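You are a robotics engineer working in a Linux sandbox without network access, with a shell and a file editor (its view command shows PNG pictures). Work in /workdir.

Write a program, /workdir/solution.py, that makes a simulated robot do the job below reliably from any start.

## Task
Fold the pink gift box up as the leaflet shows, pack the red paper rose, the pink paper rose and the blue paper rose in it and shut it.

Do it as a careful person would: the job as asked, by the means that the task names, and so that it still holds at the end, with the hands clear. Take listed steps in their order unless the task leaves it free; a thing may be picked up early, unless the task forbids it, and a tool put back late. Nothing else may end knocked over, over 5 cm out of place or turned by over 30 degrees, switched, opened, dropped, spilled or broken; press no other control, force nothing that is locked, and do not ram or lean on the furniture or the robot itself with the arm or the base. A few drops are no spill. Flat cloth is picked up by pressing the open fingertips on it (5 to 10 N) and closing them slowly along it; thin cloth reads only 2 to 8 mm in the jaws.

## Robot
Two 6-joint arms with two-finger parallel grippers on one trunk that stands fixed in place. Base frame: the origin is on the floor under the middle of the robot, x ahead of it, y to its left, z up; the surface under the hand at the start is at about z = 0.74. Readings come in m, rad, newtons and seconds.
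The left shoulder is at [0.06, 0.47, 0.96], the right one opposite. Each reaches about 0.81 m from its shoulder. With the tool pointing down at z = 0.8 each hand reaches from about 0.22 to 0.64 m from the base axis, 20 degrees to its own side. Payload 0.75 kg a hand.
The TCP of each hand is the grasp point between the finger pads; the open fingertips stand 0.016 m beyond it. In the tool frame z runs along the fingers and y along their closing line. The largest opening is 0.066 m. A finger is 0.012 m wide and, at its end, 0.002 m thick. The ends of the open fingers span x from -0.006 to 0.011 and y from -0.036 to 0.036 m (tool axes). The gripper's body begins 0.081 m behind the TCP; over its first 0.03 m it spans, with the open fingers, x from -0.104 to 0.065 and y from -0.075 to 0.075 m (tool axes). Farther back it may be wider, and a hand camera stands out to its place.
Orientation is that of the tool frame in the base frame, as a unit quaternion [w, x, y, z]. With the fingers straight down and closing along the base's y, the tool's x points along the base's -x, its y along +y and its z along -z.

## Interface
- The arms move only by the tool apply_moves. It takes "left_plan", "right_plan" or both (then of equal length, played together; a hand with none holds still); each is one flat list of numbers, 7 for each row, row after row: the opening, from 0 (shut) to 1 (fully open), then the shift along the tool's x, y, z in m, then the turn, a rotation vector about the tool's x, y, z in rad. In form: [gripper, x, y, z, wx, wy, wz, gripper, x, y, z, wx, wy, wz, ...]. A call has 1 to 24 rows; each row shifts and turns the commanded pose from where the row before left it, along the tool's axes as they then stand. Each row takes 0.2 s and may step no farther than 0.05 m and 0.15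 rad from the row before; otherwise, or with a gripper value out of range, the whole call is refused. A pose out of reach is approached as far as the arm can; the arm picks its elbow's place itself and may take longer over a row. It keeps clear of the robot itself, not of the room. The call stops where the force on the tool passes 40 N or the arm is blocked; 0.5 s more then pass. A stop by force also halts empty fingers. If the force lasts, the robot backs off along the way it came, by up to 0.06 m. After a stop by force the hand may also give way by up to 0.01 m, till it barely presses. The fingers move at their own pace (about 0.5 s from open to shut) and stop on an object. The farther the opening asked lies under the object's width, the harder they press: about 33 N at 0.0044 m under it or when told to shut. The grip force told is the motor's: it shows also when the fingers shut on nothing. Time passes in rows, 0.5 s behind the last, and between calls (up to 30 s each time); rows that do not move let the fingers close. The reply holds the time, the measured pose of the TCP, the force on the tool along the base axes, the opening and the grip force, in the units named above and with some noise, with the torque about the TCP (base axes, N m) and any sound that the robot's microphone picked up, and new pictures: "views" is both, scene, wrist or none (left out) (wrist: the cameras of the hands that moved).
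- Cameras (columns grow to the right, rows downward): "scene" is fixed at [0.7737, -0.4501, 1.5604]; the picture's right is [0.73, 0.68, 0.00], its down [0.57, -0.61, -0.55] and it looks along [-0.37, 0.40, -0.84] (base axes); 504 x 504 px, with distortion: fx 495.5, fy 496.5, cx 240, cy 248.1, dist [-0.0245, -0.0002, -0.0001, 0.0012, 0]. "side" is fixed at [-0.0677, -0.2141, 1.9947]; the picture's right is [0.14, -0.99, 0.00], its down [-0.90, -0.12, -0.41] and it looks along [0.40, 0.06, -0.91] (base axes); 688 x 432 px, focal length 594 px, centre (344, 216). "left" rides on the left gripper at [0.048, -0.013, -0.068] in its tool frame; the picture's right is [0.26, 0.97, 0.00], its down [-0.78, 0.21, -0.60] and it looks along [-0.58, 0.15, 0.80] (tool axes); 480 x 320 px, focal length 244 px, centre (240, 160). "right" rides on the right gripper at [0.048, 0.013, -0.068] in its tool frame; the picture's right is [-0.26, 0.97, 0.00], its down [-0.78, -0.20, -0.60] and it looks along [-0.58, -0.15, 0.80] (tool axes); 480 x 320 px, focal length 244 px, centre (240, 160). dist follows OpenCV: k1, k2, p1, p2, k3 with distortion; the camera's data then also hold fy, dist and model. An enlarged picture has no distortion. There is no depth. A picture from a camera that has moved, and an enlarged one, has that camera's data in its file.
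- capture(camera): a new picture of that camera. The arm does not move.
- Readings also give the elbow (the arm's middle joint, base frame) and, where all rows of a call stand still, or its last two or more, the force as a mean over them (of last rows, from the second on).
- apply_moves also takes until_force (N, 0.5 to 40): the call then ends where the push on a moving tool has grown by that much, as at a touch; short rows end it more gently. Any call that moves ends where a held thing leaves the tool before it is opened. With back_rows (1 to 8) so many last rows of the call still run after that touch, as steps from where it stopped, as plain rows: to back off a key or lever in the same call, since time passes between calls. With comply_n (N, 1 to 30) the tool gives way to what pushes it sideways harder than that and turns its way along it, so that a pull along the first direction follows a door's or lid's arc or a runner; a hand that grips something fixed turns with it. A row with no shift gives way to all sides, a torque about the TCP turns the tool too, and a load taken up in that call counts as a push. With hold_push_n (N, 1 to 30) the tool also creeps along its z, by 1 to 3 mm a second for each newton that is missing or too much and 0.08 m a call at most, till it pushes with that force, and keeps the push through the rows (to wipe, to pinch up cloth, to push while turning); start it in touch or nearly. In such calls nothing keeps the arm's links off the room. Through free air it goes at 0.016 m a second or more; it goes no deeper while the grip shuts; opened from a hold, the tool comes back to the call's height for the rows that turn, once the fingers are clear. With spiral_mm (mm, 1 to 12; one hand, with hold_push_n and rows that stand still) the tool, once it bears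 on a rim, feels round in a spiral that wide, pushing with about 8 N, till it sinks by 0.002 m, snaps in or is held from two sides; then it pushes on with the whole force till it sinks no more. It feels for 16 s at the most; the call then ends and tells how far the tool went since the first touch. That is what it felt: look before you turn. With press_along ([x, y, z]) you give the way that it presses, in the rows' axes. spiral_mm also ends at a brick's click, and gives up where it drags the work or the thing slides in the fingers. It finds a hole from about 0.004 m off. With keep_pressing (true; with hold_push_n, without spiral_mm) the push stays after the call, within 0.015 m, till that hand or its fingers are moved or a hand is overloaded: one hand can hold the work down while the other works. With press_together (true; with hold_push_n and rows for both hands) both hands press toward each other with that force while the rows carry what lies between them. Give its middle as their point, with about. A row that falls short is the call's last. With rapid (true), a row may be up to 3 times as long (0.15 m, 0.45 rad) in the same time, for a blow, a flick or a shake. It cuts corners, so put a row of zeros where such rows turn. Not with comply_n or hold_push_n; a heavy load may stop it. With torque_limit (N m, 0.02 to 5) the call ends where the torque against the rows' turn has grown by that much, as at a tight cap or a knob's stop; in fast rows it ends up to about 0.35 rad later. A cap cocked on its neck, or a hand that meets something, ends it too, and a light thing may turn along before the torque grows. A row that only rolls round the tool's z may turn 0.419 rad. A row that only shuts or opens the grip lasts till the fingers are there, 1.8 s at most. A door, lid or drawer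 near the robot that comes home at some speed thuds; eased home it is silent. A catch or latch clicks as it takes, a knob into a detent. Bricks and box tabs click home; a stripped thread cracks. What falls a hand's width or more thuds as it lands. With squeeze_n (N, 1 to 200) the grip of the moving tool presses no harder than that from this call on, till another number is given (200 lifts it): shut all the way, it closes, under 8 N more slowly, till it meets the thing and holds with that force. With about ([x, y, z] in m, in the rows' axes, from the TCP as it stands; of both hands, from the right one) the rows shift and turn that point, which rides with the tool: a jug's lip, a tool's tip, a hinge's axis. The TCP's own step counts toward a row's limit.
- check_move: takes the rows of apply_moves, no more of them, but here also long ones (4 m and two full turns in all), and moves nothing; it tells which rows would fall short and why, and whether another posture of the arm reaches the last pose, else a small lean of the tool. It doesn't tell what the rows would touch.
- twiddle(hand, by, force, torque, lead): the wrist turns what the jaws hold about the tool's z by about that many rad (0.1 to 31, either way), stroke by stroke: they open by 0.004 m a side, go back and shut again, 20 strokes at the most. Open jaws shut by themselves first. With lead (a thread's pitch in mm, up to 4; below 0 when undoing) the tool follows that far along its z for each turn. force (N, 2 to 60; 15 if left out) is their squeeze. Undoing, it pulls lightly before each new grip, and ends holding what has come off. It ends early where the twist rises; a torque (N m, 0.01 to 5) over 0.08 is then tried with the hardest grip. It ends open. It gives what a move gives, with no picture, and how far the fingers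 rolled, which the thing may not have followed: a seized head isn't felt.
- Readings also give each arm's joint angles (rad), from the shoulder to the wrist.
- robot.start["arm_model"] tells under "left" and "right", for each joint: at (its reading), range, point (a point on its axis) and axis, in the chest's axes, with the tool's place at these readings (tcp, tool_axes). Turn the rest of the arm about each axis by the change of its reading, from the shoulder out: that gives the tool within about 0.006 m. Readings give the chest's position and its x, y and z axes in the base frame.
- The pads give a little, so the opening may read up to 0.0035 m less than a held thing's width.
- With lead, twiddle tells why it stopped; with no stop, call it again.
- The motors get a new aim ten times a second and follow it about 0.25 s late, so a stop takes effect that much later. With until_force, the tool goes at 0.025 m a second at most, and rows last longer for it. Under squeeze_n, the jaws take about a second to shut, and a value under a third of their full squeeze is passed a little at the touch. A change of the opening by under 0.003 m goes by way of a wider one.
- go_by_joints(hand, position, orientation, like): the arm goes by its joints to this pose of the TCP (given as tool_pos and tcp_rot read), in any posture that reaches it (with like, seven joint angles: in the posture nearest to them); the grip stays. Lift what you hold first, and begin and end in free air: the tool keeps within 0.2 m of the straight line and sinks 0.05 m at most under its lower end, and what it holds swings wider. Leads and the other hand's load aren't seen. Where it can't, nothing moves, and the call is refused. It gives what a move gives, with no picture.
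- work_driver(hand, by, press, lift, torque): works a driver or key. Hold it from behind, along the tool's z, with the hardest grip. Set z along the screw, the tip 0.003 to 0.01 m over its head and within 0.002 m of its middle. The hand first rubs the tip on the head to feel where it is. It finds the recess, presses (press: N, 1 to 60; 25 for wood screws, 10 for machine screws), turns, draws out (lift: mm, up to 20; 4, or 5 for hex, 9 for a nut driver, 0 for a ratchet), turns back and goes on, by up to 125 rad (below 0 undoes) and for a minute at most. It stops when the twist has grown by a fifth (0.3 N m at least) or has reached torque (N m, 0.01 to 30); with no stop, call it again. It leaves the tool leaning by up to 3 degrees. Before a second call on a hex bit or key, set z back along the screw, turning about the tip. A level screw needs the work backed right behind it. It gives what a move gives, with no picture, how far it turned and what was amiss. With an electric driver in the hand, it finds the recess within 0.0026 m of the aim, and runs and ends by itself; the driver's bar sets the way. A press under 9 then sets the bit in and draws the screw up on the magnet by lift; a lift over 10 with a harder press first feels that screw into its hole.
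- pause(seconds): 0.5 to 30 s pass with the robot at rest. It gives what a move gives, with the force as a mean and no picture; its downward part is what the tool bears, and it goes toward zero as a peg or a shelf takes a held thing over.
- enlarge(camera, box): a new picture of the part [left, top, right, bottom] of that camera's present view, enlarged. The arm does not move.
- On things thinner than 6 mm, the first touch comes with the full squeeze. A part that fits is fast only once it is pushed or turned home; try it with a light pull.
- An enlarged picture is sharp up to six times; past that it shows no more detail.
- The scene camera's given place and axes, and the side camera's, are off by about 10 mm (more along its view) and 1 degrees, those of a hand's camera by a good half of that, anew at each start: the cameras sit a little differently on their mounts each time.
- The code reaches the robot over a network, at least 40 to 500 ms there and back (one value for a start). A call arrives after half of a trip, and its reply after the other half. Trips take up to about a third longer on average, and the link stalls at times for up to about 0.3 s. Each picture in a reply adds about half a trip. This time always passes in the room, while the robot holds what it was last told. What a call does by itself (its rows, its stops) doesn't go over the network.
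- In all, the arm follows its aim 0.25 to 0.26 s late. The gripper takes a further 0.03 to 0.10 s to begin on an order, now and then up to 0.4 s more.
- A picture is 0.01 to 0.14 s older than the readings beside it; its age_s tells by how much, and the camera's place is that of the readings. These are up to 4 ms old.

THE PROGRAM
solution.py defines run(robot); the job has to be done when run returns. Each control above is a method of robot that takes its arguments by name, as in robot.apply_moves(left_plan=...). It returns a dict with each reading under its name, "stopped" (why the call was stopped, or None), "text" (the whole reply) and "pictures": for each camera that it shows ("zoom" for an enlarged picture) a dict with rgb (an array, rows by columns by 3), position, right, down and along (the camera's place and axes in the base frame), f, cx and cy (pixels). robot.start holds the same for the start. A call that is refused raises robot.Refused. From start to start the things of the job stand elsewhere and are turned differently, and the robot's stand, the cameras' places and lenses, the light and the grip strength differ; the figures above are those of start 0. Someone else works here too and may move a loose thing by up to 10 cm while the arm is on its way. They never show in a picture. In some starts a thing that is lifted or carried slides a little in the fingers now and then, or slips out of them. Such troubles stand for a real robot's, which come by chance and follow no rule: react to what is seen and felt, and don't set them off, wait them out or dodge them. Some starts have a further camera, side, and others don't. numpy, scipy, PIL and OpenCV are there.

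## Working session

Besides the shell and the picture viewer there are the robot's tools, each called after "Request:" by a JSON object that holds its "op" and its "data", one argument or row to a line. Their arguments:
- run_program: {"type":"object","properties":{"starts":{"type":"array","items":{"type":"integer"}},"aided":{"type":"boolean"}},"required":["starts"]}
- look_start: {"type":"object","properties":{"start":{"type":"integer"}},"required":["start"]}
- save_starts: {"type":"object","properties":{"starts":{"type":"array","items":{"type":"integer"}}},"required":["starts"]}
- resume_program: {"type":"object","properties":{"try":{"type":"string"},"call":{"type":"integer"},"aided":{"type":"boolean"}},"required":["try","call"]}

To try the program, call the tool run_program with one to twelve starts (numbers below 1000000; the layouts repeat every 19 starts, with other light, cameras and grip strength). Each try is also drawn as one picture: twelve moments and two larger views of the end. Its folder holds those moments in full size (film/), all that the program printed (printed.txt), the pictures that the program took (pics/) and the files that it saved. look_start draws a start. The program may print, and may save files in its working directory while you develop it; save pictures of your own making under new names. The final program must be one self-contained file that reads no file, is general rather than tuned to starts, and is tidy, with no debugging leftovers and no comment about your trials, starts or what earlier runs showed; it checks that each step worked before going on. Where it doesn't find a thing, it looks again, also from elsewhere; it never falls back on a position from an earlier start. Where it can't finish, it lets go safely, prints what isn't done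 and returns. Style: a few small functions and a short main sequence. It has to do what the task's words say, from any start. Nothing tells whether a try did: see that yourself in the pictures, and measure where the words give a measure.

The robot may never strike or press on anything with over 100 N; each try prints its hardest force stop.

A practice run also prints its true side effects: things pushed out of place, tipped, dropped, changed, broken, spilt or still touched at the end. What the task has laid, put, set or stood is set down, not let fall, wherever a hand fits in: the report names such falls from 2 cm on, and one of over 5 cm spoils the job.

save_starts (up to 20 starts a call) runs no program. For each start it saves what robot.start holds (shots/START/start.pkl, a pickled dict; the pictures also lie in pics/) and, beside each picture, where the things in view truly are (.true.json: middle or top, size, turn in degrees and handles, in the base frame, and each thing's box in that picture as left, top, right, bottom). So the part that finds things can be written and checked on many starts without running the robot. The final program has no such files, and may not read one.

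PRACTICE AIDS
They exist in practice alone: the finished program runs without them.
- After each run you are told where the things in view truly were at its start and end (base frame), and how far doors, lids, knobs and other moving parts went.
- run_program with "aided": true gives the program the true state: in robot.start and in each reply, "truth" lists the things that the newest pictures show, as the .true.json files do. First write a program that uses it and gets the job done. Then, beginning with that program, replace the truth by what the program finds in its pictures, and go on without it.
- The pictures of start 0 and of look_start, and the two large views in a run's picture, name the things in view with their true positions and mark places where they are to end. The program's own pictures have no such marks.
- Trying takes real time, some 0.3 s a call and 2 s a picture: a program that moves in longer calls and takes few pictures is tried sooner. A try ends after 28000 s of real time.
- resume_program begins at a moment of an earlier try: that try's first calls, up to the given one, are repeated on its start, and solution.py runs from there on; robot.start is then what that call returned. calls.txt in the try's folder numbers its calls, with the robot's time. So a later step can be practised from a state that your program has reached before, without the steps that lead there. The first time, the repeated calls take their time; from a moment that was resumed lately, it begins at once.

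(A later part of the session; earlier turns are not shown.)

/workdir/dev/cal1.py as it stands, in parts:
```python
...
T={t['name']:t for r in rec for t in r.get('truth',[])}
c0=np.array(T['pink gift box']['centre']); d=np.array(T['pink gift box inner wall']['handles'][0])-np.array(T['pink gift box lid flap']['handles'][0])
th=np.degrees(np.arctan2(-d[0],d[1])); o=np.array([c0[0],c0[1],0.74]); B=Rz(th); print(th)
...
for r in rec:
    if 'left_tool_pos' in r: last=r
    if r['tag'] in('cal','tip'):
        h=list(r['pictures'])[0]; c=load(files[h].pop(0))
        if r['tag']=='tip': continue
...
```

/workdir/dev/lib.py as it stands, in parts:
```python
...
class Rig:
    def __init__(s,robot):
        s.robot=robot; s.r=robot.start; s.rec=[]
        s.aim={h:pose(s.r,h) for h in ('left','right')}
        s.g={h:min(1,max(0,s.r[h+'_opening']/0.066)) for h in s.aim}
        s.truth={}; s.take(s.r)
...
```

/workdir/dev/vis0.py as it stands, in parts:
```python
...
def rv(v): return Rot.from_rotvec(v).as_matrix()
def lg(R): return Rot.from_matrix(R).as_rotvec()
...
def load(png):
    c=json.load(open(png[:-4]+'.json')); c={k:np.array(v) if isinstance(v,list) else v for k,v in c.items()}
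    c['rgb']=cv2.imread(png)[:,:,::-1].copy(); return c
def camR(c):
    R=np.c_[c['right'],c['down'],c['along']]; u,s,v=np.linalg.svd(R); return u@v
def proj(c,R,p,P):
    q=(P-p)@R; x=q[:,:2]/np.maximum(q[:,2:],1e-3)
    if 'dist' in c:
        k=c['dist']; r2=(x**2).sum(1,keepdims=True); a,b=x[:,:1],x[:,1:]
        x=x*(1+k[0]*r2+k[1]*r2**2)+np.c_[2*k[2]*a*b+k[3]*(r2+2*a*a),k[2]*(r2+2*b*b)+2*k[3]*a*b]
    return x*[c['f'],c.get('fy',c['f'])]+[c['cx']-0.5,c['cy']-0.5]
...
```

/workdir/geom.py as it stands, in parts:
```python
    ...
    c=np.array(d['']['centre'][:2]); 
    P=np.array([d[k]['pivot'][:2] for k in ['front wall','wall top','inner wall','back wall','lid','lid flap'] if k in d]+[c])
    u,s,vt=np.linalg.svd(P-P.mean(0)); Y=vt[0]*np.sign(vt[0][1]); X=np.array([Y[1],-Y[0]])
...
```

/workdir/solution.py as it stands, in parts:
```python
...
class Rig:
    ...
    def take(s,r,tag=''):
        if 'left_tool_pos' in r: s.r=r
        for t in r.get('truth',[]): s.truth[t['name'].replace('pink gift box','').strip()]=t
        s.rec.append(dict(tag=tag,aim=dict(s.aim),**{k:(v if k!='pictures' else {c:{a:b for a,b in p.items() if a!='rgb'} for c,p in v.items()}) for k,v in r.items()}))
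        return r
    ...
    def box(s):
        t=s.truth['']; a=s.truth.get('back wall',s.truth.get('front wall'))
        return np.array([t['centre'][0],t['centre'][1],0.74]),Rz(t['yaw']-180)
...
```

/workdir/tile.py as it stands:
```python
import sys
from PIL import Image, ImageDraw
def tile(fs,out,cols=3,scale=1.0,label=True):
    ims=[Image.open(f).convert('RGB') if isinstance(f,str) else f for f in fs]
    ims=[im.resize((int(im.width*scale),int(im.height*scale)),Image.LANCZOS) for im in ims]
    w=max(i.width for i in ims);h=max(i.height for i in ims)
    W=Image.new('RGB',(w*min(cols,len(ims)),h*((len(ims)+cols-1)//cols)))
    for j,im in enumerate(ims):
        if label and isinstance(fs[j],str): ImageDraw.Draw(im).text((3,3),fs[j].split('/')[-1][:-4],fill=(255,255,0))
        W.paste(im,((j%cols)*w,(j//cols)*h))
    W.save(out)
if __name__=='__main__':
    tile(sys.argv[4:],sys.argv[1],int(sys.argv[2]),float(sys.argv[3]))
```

```bash
cd /workdir/dev; cat > kin0.py <<'EOF'
from vis0 import *
J=[0,1,3,4,5,6]
def fk(m,q):
    R=np.eye(3);t=np.zeros(3);fr=[]
    for j,a in zip(J,q):
        ax=np.array(m['axis'][j]);ax/=np.linalg.norm(ax);pt=np.array(m['point'][j]); fr.append((R@pt+t+[0,0,.96],R@ax))
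        Q=rv(ax*(a-m['at'][j])); t=t+R@(pt-Q@pt); R=R@Q
    return R@np.array(m['tcp'])+t+[0,0,.96],R@np.array(m['tool_axes']).T,fr
def pose(r,h):
    q=r[h+'_tcp_rot']; return np.array(r[h+'_tool_pos']), Rot.from_quat([q[1],q[2],q[3],q[0]]).as_matrix()
EOF
cat > cal2.py <<'EOF'
from kin0 import *
import sys
out,am,o,B=pickle.load(open(sys.argv[1]+'/cal.pkl','rb'))
for h in ('left','right'):
    D=[d for d in out if d['h']==h]
    e=[]
    for d in D:
        q=np.array(d['r'][h+'_joint angles'])[J]; p,R,fr=fk(am[h],q); pr,Rr=pose(d['r'],h); e.append(np.r_[(p-pr)*1e3,np.degrees(lg(R@Rr.T))])
        d['fr']=fr; d['pr']=pr; d['Rr']=Rr
        com=pr-Rr[:,2]*0.12; pts=[(com,0.9),((fr[2][0]+fr[4][0])/2,0.7),((fr[1][0]+fr[2][0])/2,0.8)]
        d['tau']=np.array([sum(np.cross(c-a,[0,0,-9.8*m])@ax for c,m in pts[:n]) for (a,ax),n in zip(fr,[3,3,2,1,1,1])])
    print(h,'fk err',np.round(np.mean(e,0),2),np.round(np.std(e,0),2))
    def pred(x,d):
        dq=x[:6]+x[12:18]*d['tau']; w=sum(ax*a for (pt,ax),a in zip(d['fr'],dq)); c=d['c']; p0=c['position']
        v=sum(np.cross(ax,p0-pt)*a for (pt,ax),a in zip(d['fr'],dq))
        w=w+d['Rr']@x[6:9]+x[18:21]; v=v+d['Rr']@x[9:12]+x[21:24]+np.cross(x[18:21],p0-o)
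        return rv(w)@camR(c),p0+v
    for name,free in (('offs+mount',range(12)),('+base',[*range(12),*range(18,24)]),('+sag',range(18)),('all',range(24))):
        free=list(free)
        def full(y): x=np.zeros(24); x[free]=y; return x
        def res(y):
            x=full(y); r=[y*10]
            for d in D:
                R,p=pred(x,d); i=d['info']; k=abs(i['r'])<1; r.append(((proj(d['c'],R,p,i['P'][k])-i['tg'][k])*i['n'][k]).sum(1))
            return np.concatenate(r)
        s=least_squares(res,np.zeros(len(free))); x=full(s.x)
        tips=[]
        for d in D:
            R,p=pred(x,d); tc=camR(d['c']).T@(d['pr']+d['Rr'][:,2]*0.016-d['c']['position']); tips.append(np.r_[((d['p']+d['R']@tc)-(p+R@tc))*1e3,np.degrees(lg(d['R']@R.T))])
        print(name,'px rms %.2f'%s.fun.std(),'tip std',np.round(np.std(tips,0),2)); print('   offs',np.round(np.degrees(x[:6]),2),'mount',np.round(np.degrees(x[6:9]),2),np.round(x[9:12]*1e3,1),'sag',np.round(np.degrees(x[12:18]),2),'base',np.round(np.degrees(x[18:21]),2),np.round(x[21:]*1e3,1))
EOF
python3 cal2.py ../runs/005_start8
```

```text
left fk err [-0.1  -0.06  0.16  0.    0.02 -0.01] [0.38 0.2  0.4  0.06 0.07 0.06]
offs+mount px rms 0.50 tip std [1.17 0.9  1.13 0.11 0.3  0.13]
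   offs [ 0.47  0.11 -0.03 -1.64  0.29  6.71] mount [-0.11  0.38  9.43] [-1.4  7.7  0.7] sag [0. 0. 0. 0. 0. 0.] base [0. 0. 0.] [0. 0. 0.]
+base px rms 0.29 tip std [0.67 0.82 0.66 0.11 0.17 0.08]
   offs [ 0.31  0.25  0.12 -1.61  0.32  1.05] mount [0.13 0.06 3.7 ] [-0.7  4.1 -0.5] sag [0. 0. 0. 0. 0. 0.] base [ 0.29 -0.29 -0.24] [-0.3 -3.2  1. ]
+sag px rms 0.43 tip std [1.11 0.88 1.03 0.11 0.28 0.13]
   offs [ 0.49  0.51 -0.18 -1.7   0.37  9.74] mount [-0.11  0.33 12.43] [-0.4 10.   0.4] sag [ 0.   -0.03 -0.02 -0.21  0.05  2.03] base [0. 0. 0.] [0. 0. 0.]
all px rms 0.28 tip std [0.71 0.83 0.62 0.12 0.17 0.07]
   offs [ 0.3   0.79 -0.08 -1.6   0.32  0.84] mount [0.16 0.07 3.51] [-0.9  4.2  0. ] sag [-0.   -0.03 -0.    0.09  0.02  0.79] base [ 0.18 -0.44 -0.23] [-0.6 -2.8  3.6]
right fk err [ 0.06  0.01  0.16  0.02 -0.01  0.02] [0.21 0.3  0.36 0.08 0.06 0.08]
offs+mount px rms 0.37 tip std [0.7  0.88 0.68 0.15 0.19 0.06]
   offs [ 0.12  0.48 -0.7   0.18  0.78 -2.38] mount [-0.21 -0.01 -1.28] [ 7.6 -2.6 -3.5] sag [0. 0. 0. 0. 0. 0.] base [0. 0. 0.] [0. 0. 0.]
+base px rms 0.28 tip std [0.68 0.63 0.82 0.12 0.22 0.07]
   offs [ 0.03 -0.28 -0.7   0.08  0.86 -1.82] mount [-0.12 -0.11 -1.98] [ 7.8 -2.7 -2.2] sag [0. 0. 0. 0. 0. 0.] base [-0.28  0.5  -0.01] [-3.1 -1.6 -5.4]
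+sag px rms 0.31 tip std [0.7  0.76 0.63 0.14 0.2  0.07]
   offs [ 0.14 -0.05 -0.41  0.15  0.74 -2.29] mount [-0.18 -0.04 -1.37] [ 7.6 -2.5 -1.8] sag [ 0.    0.02 -0.    0.56  0.14 -1.24] base [0. 0. 0.] [0. 0. 0.]
all px rms 0.27 tip std [0.71 0.65 0.79 0.12 0.23 0.07]
   offs [ 0.03 -0.45 -0.51  0.09  0.86 -1.89] mount [-0.12 -0.09 -1.9 ] [ 7.7 -2.6 -2.1] sag [ 0.    0.01 -0.03  0.08  0.05 -2.3 ] base [-0.3   0.47 -0.01] [-2.7 -1.4 -5.4]
```

```bash
cd /workdir; R=runs/005_start8; python3 tile.py tmp/a.png 3 1 $(ls $R/pics/*zoom.png | tail -9); cat $(ls $R/pics/*zoom.json | tail -9 | head -3)
```

```text
{"position": [0.2952, -0.0903, 1.0626], "right": [0.2738, 0.9615, 0.0267], "down": [0.7609, -0.2334, 0.6055], "along": [0.5884, -0.1455, -0.7953], "f": 977.7, "cx": 480.0, "cy": 400.0, "age_s": 0.036}{"position": [0.2952, -0.0902, 1.0626], "right": [0.2738, 0.9614, 0.0267], "down": [0.7608, -0.2334, 0.6055], "along": [0.5884, -0.1455, -0.7953], "f": 977.7, "cx": 240.0, "cy": 280.0, "age_s": 0.045}{"position": [0.2952, -0.0902, 1.0626], "right": [0.2738, 0.9614, 0.0268], "down": [0.7608, -0.2335, 0.6056], "along": [0.5885, -0.1455, -0.7953], "f": 977.7, "cx": -80.0, "cy": 320.0, "age_s": 0.03}
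```

View /workdir/tmp/a.png

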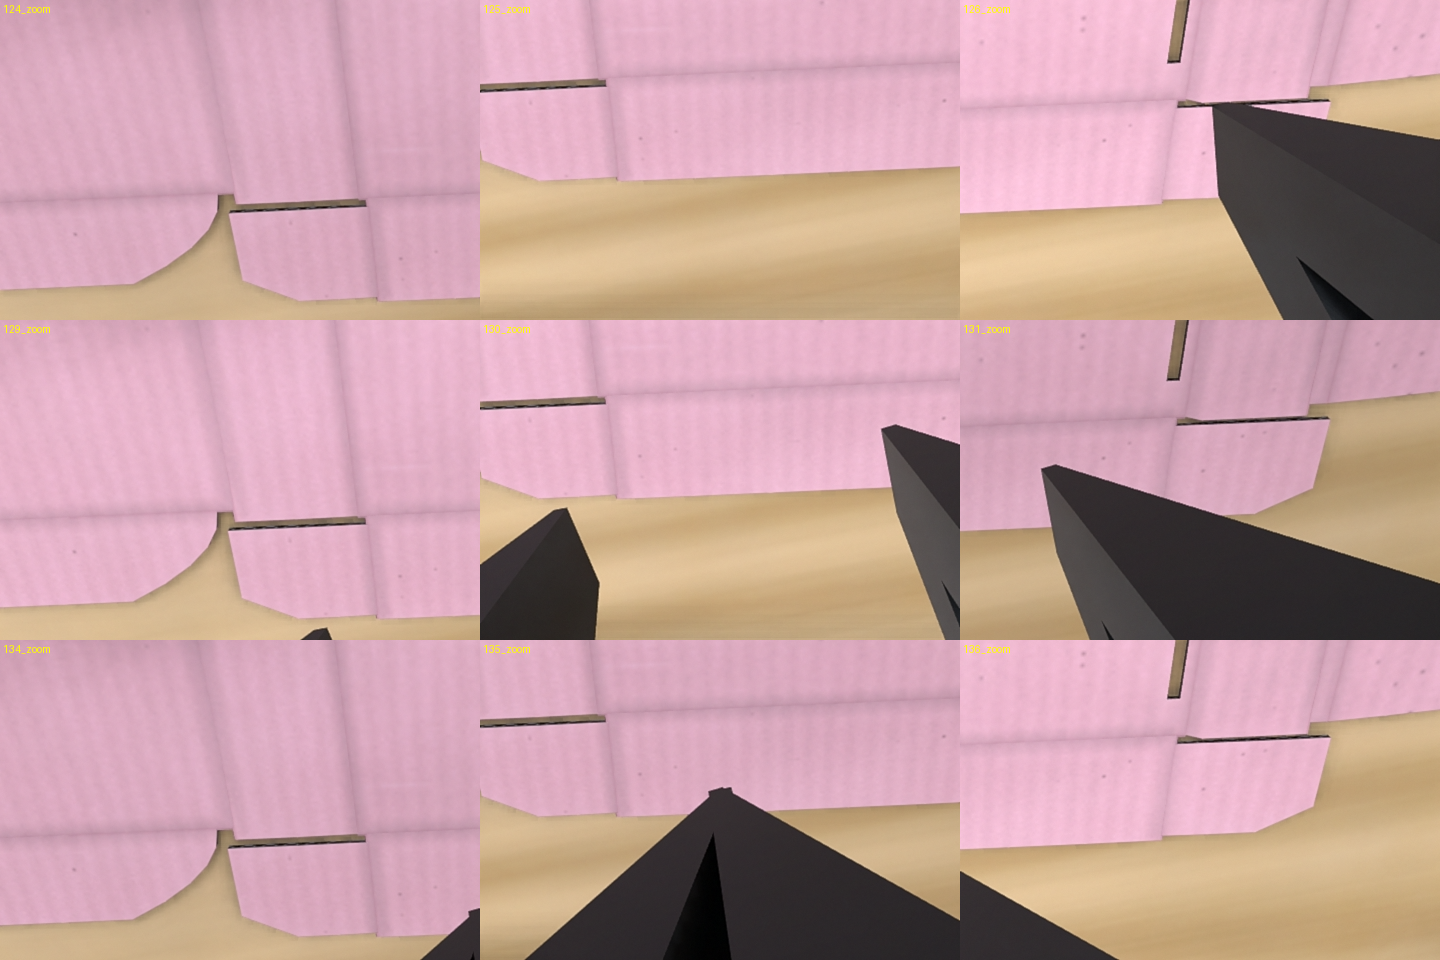

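```bash
cd /workdir/dev; cat > fing.py <<'EOF'
from kin0 import *
from scipy.sparse import lil_matrix
pics=[]
for i in range(19):
    s=pickle.load(open(f'../shots/{i}/start.pkl','rb'))
    for h in ('left','right'): pics.append((h,(i,h),s['pictures'][h],pose(s,h),s[h+'_opening']))
rec=pickle.load(open('../runs/005_start8/rec.pkl','rb'))
files={h:sorted(glob.glob(f'../runs/005_start8/pics/*_{h}.png'))[1:] for h in ('left','right')}
for r in rec:
    if 'left_tool_pos' in r: last=r
    if r['tag'] in('cal','tip'):
        h=list(r['pictures'])[0]; c=load(files[h].pop(0))
        if r['tag']=='tip': pics.append((h,(8,h),c,pose(last,h),last[h+'_opening']))
keys=sorted(set(p[1] for p in pics))
# shape: x1,x0,delta,t,kx1,ky,kx0,kin
def edges(sh,op):
    x1,x0,de,t,kx1,ky,kx0,kin=sh; E=[]
    for sg in (1,-1):
        y=op/2-de; A=np.array([x1,sg*y,.016]);Bc=np.array([x0,sg*y,.016]);C=np.array([x1,sg*(y+t),.016]); mid=np.array([0.002,sg*(y+0.004),0.])
        E.append((C+0.003*np.array([kx1,sg*ky,-1]),C+0.03*np.array([kx1,sg*ky,-1]),mid))
        if op>0.02:
            E.append((A+(Bc-A)*.15,A+(Bc-A)*.85,mid)); E.append((Bc+0.003*np.array([-kx0,sg*kin,-1]),Bc+0.03*np.array([-kx0,sg*kin,-1]),mid))
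            E.append((A+(C-A)*.45,A+(C-A)*.55,mid))
    return E
def pts(sh,op):
    P=[];T=[];M=[]
    for a,b,m in edges(sh,op):
        for s in np.linspace(0,1,8 if np.linalg.norm(b-a)>0.002 else 2): P.append(a+(b-a)*s);T.append((b-a)/np.linalg.norm(b-a));M.append(m)
    return np.array(P),np.array(T),np.array(M)
def cam(c,ps,x): return rv(x[:3])@ps[1].T@camR(c), ps[1].T@(c['position']-ps[0])+x[3:]
sh0=np.array([0.008,-0.003,0.0005,0.0015,0.38,0.42,0.38,0.08]); X=np.r_[sh0,np.zeros(6*len(keys))]
for rng in (30,20,12,6,3,2):
    obs=[]
    for h,k,c,ps,op in pics:
        j=8+6*keys.index(k); R,p=cam(c,ps,X[j:j+6]); P,T,M=pts(X[:8],op); uv=proj(c,R,p,P); t=proj(c,R,p,P+T*1e-4)-uv; n=np.c_[t[:,1],-t[:,0]]; n/=np.linalg.norm(n,axis=1)[:,None]
        n*=np.sign(((uv-proj(c,R,p,M))*n).sum(1))[:,None]
        m=cv2.GaussianBlur(c['rgb'].astype(np.float32).max(2),(0,0),0.7); s=np.arange(-rng-2,rng+2.01,0.5); xy=uv[:,None]+n[:,None]*s[None,:,None]
        v=map_coordinates(m,[xy[...,1],xy[...,0]],order=1,cval=np.nan); g=np.nan_to_num(v[:,6:]-v[:,:-6])*(v[:,:-6]<120); kk=g[:,1:-1].argmax(1)+1; i=np.arange(len(kk))
        a,b,e=g[i,kk-1],g[i,kk],g[i,kk+1]; off=s[3:-3][kk]+0.5*np.clip(0.5*(a-e)/(a-2*b+e-1e-6),-1,1)
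        obs.append((uv+n*off[:,None],n*(b>40)[:,None],j))
    def res(X):
        r=[]
        for (h,k,c,ps,op),(tg,n,j) in zip(pics,obs):
            R,p=cam(c,ps,X[j:j+6]); r.append(((proj(c,R,p,pts(X[:8],op)[0])-tg)*n).sum(1))
        return np.r_[np.concatenate(r),(X[8:].reshape(-1,6)/[.01,.01,.01,.004,.004,.004]).ravel()*0.3,(X[:8]-sh0)/[.003,.003,.001,.001,.1,.1,.1,.05]*0.3]
    N=len(res(X)); S=lil_matrix((N,len(X))); a=0
    for tg,n,j in obs: S[a:a+len(n),:8]=1; S[a:a+len(n),j:j+6]=1; a+=len(n)
    for i in range(len(X)-8): S[a+i,8+i]=1
    for i in range(8): S[N-8+i,i]=1
    s=least_squares(res,X,jac_sparsity=S,loss='soft_l1',f_scale=max(.5,rng/6),x_scale='jac',max_nfev=25); X=s.x
    print(rng,np.median(abs(s.fun[:a])),np.percentile(abs(s.fun[:a]),90),X[:8]*[1e3,1e3,1e3,1e3,1,1,1,1])
M=X[8:].reshape(-1,6)*[57.3,57.3,57.3,1e3,1e3,1e3]
for h in ('left','right'): print(h,M[[k[1]==h for k in keys]].mean(0),M[[k[1]==h for k in keys]].std(0),'start8',M[keys.index((8,h))])
for h,k,c,ps,op in pics[:6]: print(h,cam(c,ps,np.zeros(6))[1],c['f'],op)
EOF
time python3 fing.py
```

```text
30 0.43915195459705136 1.824372371043307 [ 8.3353 -1.0981  0.0426  4.7757  0.1681  0.6198  0.3848  0.1033]
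20 0.17332272455887754 0.8257733906977478 [ 7.9985 -1.5248  0.3174  1.754   0.2417  0.2968  0.348   0.0952]
12 0.10530377334375303 0.5783972092996972 [ 8.1298 -1.7114  0.1342  1.4121  0.2196  0.3795  0.3369  0.0877]
6 0.09683382845341937 0.42786662533770087 [ 8.0965 -1.7541  0.1302  1.3549  0.2163  0.3959  0.3318  0.0851]
3 0.08631708103487201 0.37678329075859995 [ 8.0952 -1.748   0.1297  1.3914  0.2172  0.391   0.3263  0.0821]
2 0.08470385601936542 0.36243571422153603 [ 8.0921 -1.7596  0.1314  1.3805  0.2171  0.3908  0.3259  0.0817]
left [ 0.1686 -0.1604 -0.1447 -0.2312  0.8435 -2.4379] [0.3487 0.2991 0.2473 3.1968 3.8006 4.1087] start8 [ 0.2264  0.1507 -0.1049 -1.8937  0.1062 -1.023 ]
right [-0.1918 -0.0764  0.1376  0.39    0.1712 -0.0923] [0.3228 0.3001 0.3054 3.6554 4.2571 3.8931] start8 [-0.6353  0.1677  0.4739  6.8528 -1.6492 -2.265 ]
left [ 0.0482 -0.0121 -0.0676] 244.4 0.0658
right [ 0.048   0.0127 -0.0681] 244.4 0.066
left [ 0.047  -0.0136 -0.0675] 244.4 0.0661
right [ 0.0471  0.0123 -0.0688] 244.4 0.0658
left [ 0.0487 -0.0127 -0.0675] 244.4 0.066
right [ 0.0479  0.0123 -0.0684] 244.4 0.0659
real	0m35.565s
user	0m35.634s
sys	0m0.080s
```

```bash
cd /workdir
cat > dev/core.py <<'EOF'
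"""Folds the pink gift box as its leaflet shows, packs the three paper roses and shuts it."""
import cv2
import numpy as np
from scipy.ndimage import map_coordinates
from scipy.optimize import least_squares
from scipy.spatial.transform import Rotation

MM = 0.001
HANDS = ("left", "right")
TABLE_Z = 0.74
FULL_OPENING = 0.066
TIP = np.array([3.2, 0.0, 16.0]) * MM     # middle of the shut fingertips, tool frame


class Failed(Exception):
    """A step could not be done."""


# ---------------------------------------------------------------- geometry

def turn(vector):
    """Rotation matrix of a rotation vector."""
    return cv2.Rodrigues(np.asarray(vector, float))[0]


def turn_vector(matrix):
    return Rotation.from_matrix(matrix).as_rotvec()


def about(axis, degrees):
    """Rotation matrix about x, y or z (0, 1, 2)."""
    return turn(np.eye(3)[axis] * np.radians(degrees))


def frame(rotation=np.eye(3), origin=(0, 0, 0)):
    result = np.eye(4)
    result[:3, :3], result[:3, 3] = rotation, origin
    return result


def twist(six):
    return frame(turn(six[:3]), six[3:])


def pivot(point, vector):
    """Frame that turns about an axis through a point."""
    rotation = turn(vector)
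    return frame(rotation, point - rotation @ point)


def inverse(pose):
    return frame(pose[:3, :3].T, -pose[:3, :3].T @ pose[:3, 3])


def carry(pose, points):
    return np.asarray(points) @ pose[:3, :3].T + pose[:3, 3]


def unit(vectors):
    vectors = np.asarray(vectors, float)
    return vectors / (np.linalg.norm(vectors, axis=-1, keepdims=True) + 1e-12)


def gap(start, end):
    """Shift and turn (base axes) that lead from one pose to another."""
    return np.r_[end[:3, 3] - start[:3, 3], turn_vector(end[:3, :3] @ start[:3, :3].T)]


def nudged(pose, six):
    return frame(turn(six[3:]) @ pose[:3, :3], pose[:3, 3] + six[:3])


# ---------------------------------------------------------------- arms

class Arm:
    """Kinematics of one arm. Its poses are those of the point between the fingertips."""

    def __init__(self, start, name):
        model = start["arm_model"][name]
        self.name = name
        self.used = [i for i, (low, high) in enumerate(model["range"]) if high > low]
        chest = np.array(start["chest position"])
        self.points = np.array(model["point"])[self.used] + chest
        self.axes = unit(np.array(model["axis"])[self.used])
        self.zero = np.array(model["at"])[self.used]
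        self.limits = np.array(model["range"])[self.used] + [0.06, -0.06]
        axes = Rotation.from_matrix(np.array(model["tool_axes"]).T).as_matrix()
        self.home = frame(axes, model["tcp"] + chest) @ frame(origin=TIP)
        self.errors = np.zeros(12)      # joint offsets, then the error of the arm's foot
        self.mount = np.zeros(6)        # error of the hand camera's mount
        self.read(start)
        self.aim = self.reading
        self.grip = min(1.0, self.opening / FULL_OPENING)

    def read(self, reply):
        w, x, y, z = reply[self.name + "_tcp_rot"]
        tool = frame(Rotation.from_quat([x, y, z, w]).as_matrix(), reply[self.name + "_tool_pos"])
        self.reading = tool @ frame(origin=TIP)
        self.joints = np.array(reply[self.name + "_joint angles"])[self.used]
        self.opening = reply[self.name + "_opening"]

    def links(self, joints):
        result = [np.eye(4)]
        for point, axis, angle in zip(self.points, self.axes, joints - self.zero):
            result.append(result[-1] @ pivot(point, axis * angle))
        return result

    def correction(self, joints, errors=None):
        """Frame that takes what is read at these joint angles to where it truly is."""
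        errors = self.errors if errors is None else errors
        foot = frame(origin=self.points[1]) @ twist(errors[6:]) @ frame(origin=-self.points[1])
        return foot @ self.links(joints + errors[:6])[-1] @ inverse(self.links(joints)[-1])

    @property
    def pose(self):
        return self.correction(self.joints) @ self.reading

    def solve(self, pose, joints):
        """Joint angles near the given ones at which the arm reads this pose, or None."""
        for _ in range(40):
            links = self.links(joints)
            now = links[-1] @ self.home
            miss = gap(now, pose)
            if np.abs(miss).max() < 1e-4:
                return joints
            axes = np.array([link[:3, :3] @ axis for link, axis in zip(links, self.axes)])
            points = np.array([carry(link, point) for link, point in zip(links, self.points)])
            slope = np.c_[np.cross(axes, now[:3, 3] - points), axes].T
            step = np.linalg.solve(slope.T @ slope + 1e-5 * np.eye(6), slope.T @ miss)
            joints = np.clip(joints + step / max(1, np.abs(step).max() / 0.3), *self.limits.T)
        return None

    def order(self, pose, joints):
        """What to command for a true pose, with the joint angles that it leads to."""
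        for _ in range(2):
            aim = inverse(self.correction(joints)) @ pose
            joints = self.solve(aim, joints)
            if joints is None:
                raise Failed(f"the {self.name} arm does not reach {np.round(pose[:3, 3], 3)}")
        return aim, joints


class Rig:
    """Moves the arms along true poses and takes pictures with true camera poses."""

    def __init__(self, robot):
        self.robot = robot
        self.arms = {hand: Arm(robot.start, hand) for hand in HANDS}
        self.reply = robot.start

    def note(self, reply):
        self.reply = reply
        for arm in self.arms.values():
            arm.read(reply)

    def rows(self, paths, step, swing):
        """Cuts paths of (pose, grip) into rows; gives each row with the aim that it ends at."""
        rows = {hand: [] for hand in paths}
        state = {hand: (self.arms[hand].aim, self.arms[hand].joints) for hand in paths}
        for goals in zip(*paths.values()):
            starts = [self.arms[h].correction(state[h][1]) @ state[h][0] for h in paths]
            gaps = [gap(start, pose) for start, (pose, _) in zip(starts, goals)]
            count = max(int(max(np.linalg.norm(g[:3]) / step, np.linalg.norm(g[3:]) / swing) + 0.95)
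                        for g in gaps) or 1
            for hand, start, way, (_, grip) in zip(paths, starts, gaps, goals):
                for i in range(1, count + 1):
                    before = state[hand][0] @ frame(origin=-TIP)
                    state[hand] = self.arms[hand].order(nudged(start, way * i / count), state[hand][1])
                    move = inverse(before) @ state[hand][0] @ frame(origin=-TIP)
                    rows[hand].append(([grip, *move[:3, 3], *turn_vector(move[:3, :3])], state[hand][0]))
        return rows

    def move(self, paths, step=0.03, swing=0.11, **options):
        rows = self.rows(paths, step, swing)
        for first in range(0, len(next(iter(rows.values()))), 24):
            parts = {hand: rows[hand][first:first + 24] for hand in rows}
            plans = {hand + "_plan": [float(x) for row, _ in part for x in row] for hand, part in parts.items()}
            self.note(self.robot.apply_moves(**plans, **options))
            cut_short = self.reply["stopped"] or "out of reach" in self.reply["text"]
            for hand, part in parts.items():
                arm = self.arms[hand]
                arm.aim, arm.grip = (arm.reading if cut_short else part[-1][1]), part[-1][0][0]
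            if cut_short:
                return False
        return True

    def go(self, hand, *poses, grip=None, **options):
        grip = self.arms[hand].grip if grip is None else grip
        return self.move({hand: [(pose, grip) for pose in poses]}, **options)

    def look(self, camera):
        picture = self.robot.capture(camera=camera)["pictures"][camera]
        return View(picture, self.arms.get(camera))

EOF
cat > dev/vision.py <<'EOF'

# ---------------------------------------------------------------- pictures

class View:
    """A picture with its camera."""

    def __init__(self, picture, arm=None):
        self.picture, self.arm = picture, arm
        self.rgb = picture["rgb"].astype(np.float32)
        axes = Rotation.from_matrix(np.c_[picture["right"], picture["down"], picture["along"]])
        self.given = frame(axes.as_matrix(), picture["position"])
        self.pose = self.given
        if arm:
            self.joints, self.reading, self.opening = arm.joints, arm.reading, arm.opening
            self.place()
        red, green, blue = np.moveaxis(self.rgb, 2, 0)
        self.pinkness = cv2.GaussianBlur(red + blue - 2 * green, (0, 0), 0.7)
        self.brightness = cv2.GaussianBlur(self.rgb.max(axis=2), (0, 0), 0.7)
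        dark = cv2.morphologyEx((self.rgb.mean(axis=2) < 75).astype(np.uint8), cv2.MORPH_OPEN, np.ones((7, 7)))
        self.blocked = cv2.dilate(dark, np.ones((9, 9)))

    def place(self, errors=None):
        self.pose = self.arm.correction(self.joints, errors) @ self.given @ twist(self.arm.mount)
        return self.pose

    def project(self, points, pose=None):
        local = carry(inverse(self.pose if pose is None else pose), points)
        flat = local[..., :2] / np.maximum(local[..., 2:], 1e-3)
        lens = self.picture
        if "dist" in lens:
            k1, k2, p1, p2 = lens["dist"][:4]
            x, y = np.clip(flat[..., 0], -1.5, 1.5), np.clip(flat[..., 1], -1.5, 1.5)
            r2 = x * x + y * y
            flat = flat * (1 + k1 * r2 + k2 * r2 * r2)[..., None] + np.stack(
                [2 * p1 * x * y + p2 * (r2 + 2 * x * x), p1 * (r2 + 2 * y * y) + 2 * p2 * x * y], -1)
        return flat * [lens["f"], lens.get("fy", lens["f"])] + [lens["cx"] - 0.5, lens["cy"] - 0.5]

    def normals(self, points, along, inside, pose=None):
        """Pixels of points on edges, and the edges' outward normals in the picture."""
        pixels = self.project(points, pose)
        tangent = unit(self.project(points + along * 1e-4, pose) - pixels)
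        normal = np.c_[tangent[:, 1], -tangent[:, 0]]
        side = np.sign(((pixels - self.project(inside, pose)) * normal).sum(axis=1))
        return pixels, normal * side[:, None]


def sample(image, pixels, outside=np.nan, order=1):
    return map_coordinates(image, [pixels[..., 1], pixels[..., 0]], order=order, cval=outside)


def find_steps(image, pixels, normals, reach, blocked=None):
    """Where the image falls most steeply along each normal, and by how much."""
    offsets = np.arange(-reach - 2, reach + 2.01, 0.5)
    line = pixels[:, None] + normals[:, None] * offsets[None, :, None]
    values = sample(image, line)
    fall = np.nan_to_num(values[:, :-6] - values[:, 6:])
    if blocked is not None:
        fall *= sample(blocked, line[:, 3:-3], 1, 0) == 0
    index, best = np.arange(len(pixels)), fall[:, 1:-1].argmax(axis=1) + 1
    before, peak, after = (fall[index, best + k] for k in (-1, 0, 1))
    fine = 0.5 * np.clip(0.5 * (before - after) / (before - 2 * peak + after - 1e-6), -1, 1)
    return pixels + normals * (offsets[3:-3][best] + fine)[:, None], peak * (np.minimum(before, after) > 0)


# ---------------------------------------------------------------- calibration

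def finger_edges(opening):
    """Points on the fingers' outlines, the edges' directions and points inside (tool frame)."""
    points, along, inside = [], [], []
    for sign in (1, -1):
        y = opening / 2 - 0.13 * MM
        top, low, outer = (np.array([x * MM, sign * (y + t * MM), 0.016]) for x, t in ((8.1, 0), (-1.76, 0), (8.1, 1.38)))
        lines = [(outer, np.array([0.217, sign * 0.391, -1]) * 0.03)]
        if opening > 0.02:
            lines += [(top, low - top), (low, np.array([-0.326, sign * 0.082, -1]) * 0.03)]
        for start, span in lines:
            for share in np.linspace(0.12, 0.88, 8):
                points.append(start + span * share)
                along.append(unit(span))
                inside.append([0.002, sign * (y + 0.004), 0])
    return np.array(points), np.array(along), np.array(inside)


def calibrate_mount(arm, views):
    """Finds how the hand camera sits from the outlines of the fingers."""
    tools = [view.reading @ frame(origin=-TIP) for view in views]
    cameras = [inverse(tool) @ view.given for tool, view in zip(tools, views)]
    mount = np.zeros(6)
    for reach in (40, 30, 20, 12, 6, 3, 2):
        seen = []
        for view, camera in zip(views, cameras):
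            points, along, inside = finger_edges(view.opening)
            pixels, normals = view.normals(points, along, inside, camera @ twist(mount))
            found, strength = find_steps(-np.minimum(view.brightness, 170), pixels, normals, reach)
            seen.append((view, camera, points[strength > 40], found[strength > 40], normals[strength > 40]))

        def misses(x):
            parts = [((view.project(p, camera @ twist(x)) - found) * n).sum(axis=1) for view, camera, p, found, n in seen]
            return np.concatenate(parts + [x / np.repeat([0.006, 0.004], 3) * 0.5])
        fit = least_squares(misses, mount, loss="cauchy", f_scale=max(0.5, reach / 5), x_scale=0.005)
        mount = fit.x
    arm.mount = mount
    return np.median(np.abs(fit.fun))

EOF
cat > dev/flat.py <<'EOF'
CARD = 2.5 * MM
_half=[(22,166.9),(23.3,169.6),(55,169.6),(56.6,166.9),(66,166.9),(69,120),(74.7,120),(74.7,128.6),(102.7,128.6),(112.6,108.7),(112.6,73.8),(114.7,73.8),(114.7,-73.8),(112.8,-73.8),(112.8,-103.5),(102.6,-123.3),(75,-123.3),(68,-122),(68,-126),(74,-127.2),(84.3,-134.7),(94,-147.2),(102.4,-164.6),(102.4,-242.3),(68.3,-255.5),(67.5,-262.8),(62,-263),(50.5,-296.9)]
OUTLINE = np.array(_half+[(-x,y) for x,y in _half[::-1]])*MM

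def outline_edges():
    points, along = [], []
    for a, b in zip(OUTLINE, np.roll(OUTLINE, -1, 0)):
        length = np.linalg.norm(b - a)
        if length > 0.009:
            count = max(1, int((length - 0.004) / 0.005))
            for share in (np.arange(count) + 0.5) / count:
                points.append([*(a + unit(b - a) * (0.002 + share * (length - 0.004))), CARD])
                along.append([*unit(b - a), 0])
    points, along = np.array(points), np.array(along)
    return points, along, points + np.cross(along, [0, 0, 1]) * 0.002

def planar(x, y, angle):
    return frame(turn([0, 0, angle]), (x, y, TABLE_Z))

def outline_seen(view, box, reach):
    points, along, inside = outline_edges()
    pixels, normals = view.normals(carry(box, points), along @ box[:3, :3].T, carry(box, inside))
    found, strength = find_steps(view.pinkness, pixels, normals, reach, view.blocked)
    good = (strength > 30) & (carry(inverse(view.pose) @ box, points)[:, 2] > 0.02)
    return points[good], found[good], normals[good]

def calibrate_arms(rig, views, place):
    """Fits both arms' errors and the blank's place (x, y, angle) to hand pictures of the blank."""
    spread = np.tile([0.02, 0.015, 0.015, 0.03, 0.03, 0.06, 0.008, 0.008, 0.008, 0.004, 0.004, 0.004], 2)
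    x = np.r_[[e for hand in HANDS for e in rig.arms[hand].errors], place]

    def camera(view, x):
        first = 12 * HANDS.index(view.arm.name)
        return view.place(x[first:first + 12])
    for reach in (30, 20, 12, 6, 3, 2):
        for view in views: camera(view, x)
        seen = [outline_seen(view, planar(*x[24:]), reach) for view in views]

        def misses(x):
            box = planar(*x[24:])
            parts = [((view.project(carry(box, p), camera(view, x)) - found) * n).sum(axis=1)
                     for view, (p, found, n) in zip(views, seen)]
            return np.concatenate(parts + [x[:24] / spread])
        fit = least_squares(misses, x, loss="soft_l1" if reach > 10 else "cauchy", f_scale=max(0.7, reach / 5), x_scale=0.01, max_nfev=8)
        x = fit.x
    for i, hand in enumerate(HANDS):
        rig.arms[hand].errors = x[12 * i:12 * i + 12]
    return x[24:], np.median(np.abs(fit.fun)), len(fit.fun)

DOWN = np.diag([-1.0, 1.0, -1.0])

def hand_pose(box, point, lean=(0, 0), spin=0):
    """Fingertip pose at a point (mm, box frame); the wrist leans toward +X and +Y by these degrees."""
    tilt = turn(np.radians([-lean[1], lean[0], 0]))
    return box @ frame(tilt @ about(2, spin) @ DOWN, np.array(point, float) * MM)

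def park_pose(hand):
    return frame(DOWN, (0.3, 0.3 if hand == "left" else -0.42, 0.98))

def calibrate(rig, place):
    box = planar(*place)
    views = []
    rig.move({hand: [(park_pose(hand), 1.0)] for hand in HANDS})
    for hand, s in (("left", 1), ("right", -1)):
        own = []
        y0 = 60 if hand == "left" else -90
        for point, lean, spin, grip in (((0, y0 + s * 60, 190), (0, s * 25), -s * 20, 1), ((-20, y0, 120), (-15, s * 35), -s * 60, 1), ((30, y0 + s * 30, 90), (-25, s * 20), s * 10, 0.6),
                                  ((0, y0, 170), (10, s * 25), s * 50, 0.6), ((-40, y0, 110), (-30, s * 10), -s * 20, 1), ((0, y0 + s * 50, 110), (0, s * 40), -s * 90, 1)):
            try:
                rig.go(hand, hand_pose(box, point, lean, spin), grip=grip, step=0.035, swing=0.1)
            except Failed as e:
                print(e); continue
            own.append(rig.look(hand))
        log(hand, 'mount', calibrate_mount(rig.arms[hand], own), rig.arms[hand].mount)
        views += own
        rig.go(hand, park_pose(hand))
    out = calibrate_arms(rig, views, place)
    log(out, [rig.arms[h].errors for h in HANDS])
    return out[0]
EOF
cat > dev/dbg.py <<'EOF'

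import pickle, time, os
np.set_printoptions(precision=4,suppress=True,linewidth=200)
LOG=open('log.txt','w')
def log(*a): print(*a,file=LOG,flush=True)
SHORT={'left side':'Ls','right side':'Rs','left front ear':'LF','right front ear':'RF','left back ear':'LB','right back ear':'RB','front wall':'fw','wall top':'wt','inner wall':'iw','back wall':'bw','lid':'lid','left lid wing':'Lw','right lid wing':'Rw','lid flap':'fl'}
class Spy:
    """wraps the robot, keeps the truth"""
    def __init__(s,robot):
        s._r=robot; s.Refused=robot.Refused; s.start=robot.start; s.truth={}; s.n=0; s.fresh=set(); s.eat(robot.start)
    def eat(s,r):
        for t in r.get('truth',[]):
            k=t['name'].replace('pink gift box','').strip(); s.truth[k]=t; s.fresh.add(k)
        if 'sound' in r or 'click' in r['text'] or 'thud' in r['text']: log('   call',s.n,'SOUND',[l for l in r['text'].split('\n') if 'sound' in l or 'click' in l or 'thud' in l])
        if r['stopped']: log('   call',s.n,'STOPPED',r['stopped'])
        if 'out of reach' in r['text']: log('   call',s.n,[l for l in r['text'].split('\n') if 'out of reach' in l])
        return r
    def __getattr__(s,n):
        def f(**k):
            r=getattr(s._r,n)(**k); s.n+=1; return s.eat(r)
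        return f
    def angles(s):
        o=' '.join(f"{SHORT[k]}={s.truth[k]['now']:.0f}" for k in SHORT if k in s.fresh and abs(s.truth[k]['now'])>0.5)
        if '' in s.fresh: t=s.truth['']; o+=f" box={t['centre']},{t['yaw']},{t['tilt']}"
        s.fresh=set(); return o
    def place(s):
        t=s.truth['']; return np.array([t['centre'][0],t['centre'][1],np.radians((t['yaw']%360)-180)])
def zoom(rig,c,P,half):
    pic=FIXED[c]; d=np.array(P)-pic['position']; z=d@pic['along']
    u,v=pic['cx']+pic['f']*(d@pic['right'])/z,pic['cy']+pic['f']*(d@pic['down'])/z; H,W=pic['shape']; a=half*pic['f']/z; b=a*H/W
    u=np.clip(u,a,W-a); v=np.clip(v,b,H-b)
    return rig.robot.enlarge(camera=c,box=[int(u-a),int(v-b),int(u+a),int(v+b)])['pictures']['zoom']
FIXED={}
def keep(rig,name,**extra):
    pickle.dump(dict(arms=rig.arms,FIXED=FIXED,extra=extra,n=rig.robot.n),open(name+'.pkl','wb')) if 0 else None
    pickle.dump(dict(arms={h:a.__dict__ for h,a in rig.arms.items()},FIXED=FIXED,extra=extra,n=rig.robot.n),open(name+'.pkl','wb')); log('KEPT',name,'at call',rig.robot.n)
def begin(robot):
    spy=Spy(robot)
    for c in ('scene','side'):
        p=robot.start.get('pictures',{}).get(c)
        if p: FIXED[c]={**{k:v for k,v in p.items() if k!='rgb'},'shape':p['rgb'].shape[:2]}
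    return Rig(spy)
def restore(robot,blob):
    import base64
    d=pickle.loads(base64.b64decode(blob)); rig=Rig.__new__(Rig); rig.robot=Spy(robot); rig.robot.n=d['n']; rig.reply=robot.start; rig.arms={}
    for h,a in d['arms'].items(): rig.arms[h]=Arm.__new__(Arm); rig.arms[h].__dict__.update(a)
    FIXED.update(d['FIXED']); return rig,d['extra']
def state(rig,box,tag,*hands):
    s=''
    for h in hands:
        a=rig.arms[h]; p=carry(inverse(box),a.pose[:3,3])*1e3; e=(a.aim[:3,3]-a.reading[:3,3])@box[:3,:3]*1e3
        s+=f" {h[0]}:{np.round(p,1)} aim+{np.round(e,1)} F{np.round(np.array(rig.reply[h+'_force'])@box[:3,:3],0)} op{a.opening*1e3:.1f}"
    log(f'[{rig.robot.n}]',tag,s,'|',rig.robot.angles())
EOF
cat > mk.sh <<'EOF'
#!/bin/bash
# mk.sh experiment [state.pkl]
cd /workdir; cat $(cat dev/PARTS) dev/dbg.py dev/$1.py > solution.py
if [ -n "$2" ]; then echo "BLOB='$(base64 -w0 $2)'" >> solution.py; fi
python3 -c "import ast;ast.parse(open('solution.py').read())"
EOF
chmod +x mk.sh; echo "dev/core.py dev/vision.py dev/flat.py" > dev/PARTS
cat > dev/e3.py <<'EOF'
def run(robot):
    rig=begin(robot); t=time.time()
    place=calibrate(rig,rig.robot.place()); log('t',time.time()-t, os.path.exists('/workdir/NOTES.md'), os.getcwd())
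    box=planar(*place)
    H=lambda p,l,s: hand_pose(box,p,l,s)
    rig.move({'left':[(H((0,40,60),(0,35),-90),0)],'right':[(H((-135,-30,40),(-30,-15),0),0)]})
    keep(rig,'s0',place=place)
    for z in (10,5,2,0,-2,-4,-6,-9):
        rig.go('left',H((0,40,z+2.5),(0,35),-90)); state(rig,box,f'z{z}','left')
    for z in (10,5,2,0,-2,-4,-6):
        rig.go('right',H((-135,-30,z),(-30,-15),0)); state(rig,box,f'z{z}','left','right')
    zoom(rig,'scene',carry(box,[-0.05,0,0.05]),0.2); rig.look('right')
EOF
./mk.sh e3
```

```text
(no output)
```

Request:
{"op": "run_program", "data": {
  "starts": [8],
  "aided": true
}}

```text
start 8: the program ran to its end; ended at 73 s after 45 calls; force stops 0; side effects: gift is still touched; picture: runs/006_start8/film.png
truly, at the start (base frame, m): pink gift box middle [0.371, -0.074, 0.741], turned 170.0 degrees; paper rose middle [0.531, 0.149, 0.753], turned -80.0 degrees; pink gift box inside top [0.371, -0.075, 0.743], turned 170.0 degrees; paper rose middle [0.406, 0.214, 0.754], turned 23.0 degrees; paper rose middle [0.299, 0.179, 0.754], turned -28.0 degrees; glue applicator middle [0.42, 0.325, 0.804], turned -90.0 degrees; fringed pompom middle [0.29, 0.35, 0.751], turned 90.0 degrees; pink gift box back wall middle [0.354, -0.171, 0.741], turned to -0.0 degrees (shut 90.0, open 0.0); pink gift box right back ear middle [0.263, -0.154, 0.741], turned to 0.0 degrees (shut 90.0, open 0.0); pink gift box right side middle [0.279, -0.058, 0.741], turned to 0.0 degrees (shut 90.0, open 0.0); pink gift box left back ear middle [0.446, -0.186, 0.741], turned to 0.0 degrees (shut 90.0, open 0.0); pink gift box left side middle [0.463, -0.09, 0.741], turned to 0.0 degrees (shut 90.0, open 0.0); pink gift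 box lid middle [0.338, -0.262, 0.741], turned to 0.0 degrees (shut 90.0, open 0.0); pink gift box right lid wing middle [0.255, -0.25, 0.741], turned to 0.0 degrees (shut 90.0, open 0.0); pink gift box front wall middle [0.388, 0.023, 0.741], turned to -0.0 degrees (shut 90.0, open 0.0); dotted tin lid middle [0.375, 0.475, 0.752], turned -90.0 degrees
truly, at the end (base frame, m): pink gift box middle [0.375, -0.081, 0.741], turned 170.0 degrees; paper rose middle [0.531, 0.149, 0.753], turned -80.0 degrees; pink gift box inside top [0.375, -0.083, 0.743], turned 170.0 degrees; paper rose middle [0.406, 0.214, 0.754], turned 23.0 degrees; paper rose middle [0.299, 0.179, 0.754], turned -28.0 degrees; pink gift box front wall middle [0.392, 0.016, 0.742], turned to 0.0 degrees (shut 90.0, open 0.0); pink gift box wall top middle [0.396, 0.04, 0.742], turned to -0.0 degrees (shut 90.0, open 0.0); pink gift box right side middle [0.283, -0.065, 0.742], turned to 0.1 degrees (shut 90.0, open 0.0); pink gift box right back ear middle [0.266, -0.161, 0.742], turned to 0.1 degrees (shut 90.0, open 0.0); pink gift box inner wall middle [0.401, 0.065, 0.742], turned to -0.0 degrees (shut 90.0, open 0.0); pink gift box left side middle [0.467, -0.097, 0.741], turned to 0.0 degrees (shut 90.0, open 0.0); pink gift box left front ear middle [0.484, 0.002, 0.742], turned to 0.0 degrees (shut 90.0, open 0.0); pink gift box right front ear middle [0.301, 0.034, 0.742], turned to 0.0 degrees (shut 90.0, open 0.0); pink gift box back wall middle [0.358, -0.178, 0.741], turned to 0.0 degrees (shut 90.0, open 0.0); pink gift box left back ear middle [0.449, -0.193, 0.742], turned to 0.0 degrees (shut 90.0, open 0.0); pink gift box right lid wing middle [0.259, -0.257, 0.742], turned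 to 0.0 degrees (shut 90.0, open 0.0)
truly, parts that move: pink gift box back wall turns from 90 (shut) to 0 (open) degrees: -0 at the start, -0 to -0 on the way, 0 at the end; pink gift box right back ear turns from 90 (shut) to 0 (open) degrees: 0 at the start, 0 to 0.1 on the way, 0.1 at the end; pink gift box right side turns from 90 (shut) to 0 (open) degrees: 0 at the start, 0 to 0.1 on the way, 0.1 at the end; pink gift box left back ear turns from 90 (shut) to 0 (open) degrees: 0 at the start, 0 to 0 on the way, 0 at the end; pink gift box left side turns from 90 (shut) to 0 (open) degrees: 0 at the start, 0 to 0 on the way, 0 at the end; pink gift box lid turns from 90 (shut) to 0 (open) degrees: 0 at the start, 0 to 0 on the way, 0 at the end; pink gift box right lid wing turns from 90 (shut) to 0 (open) degrees: 0 at the start, 0 to 0 on the way, 0 at the end; pink gift box front wall turns from 90 (shut) to 0 (open) degrees: -0 at the start, -0 to -0 on the way, 0 at the end
```

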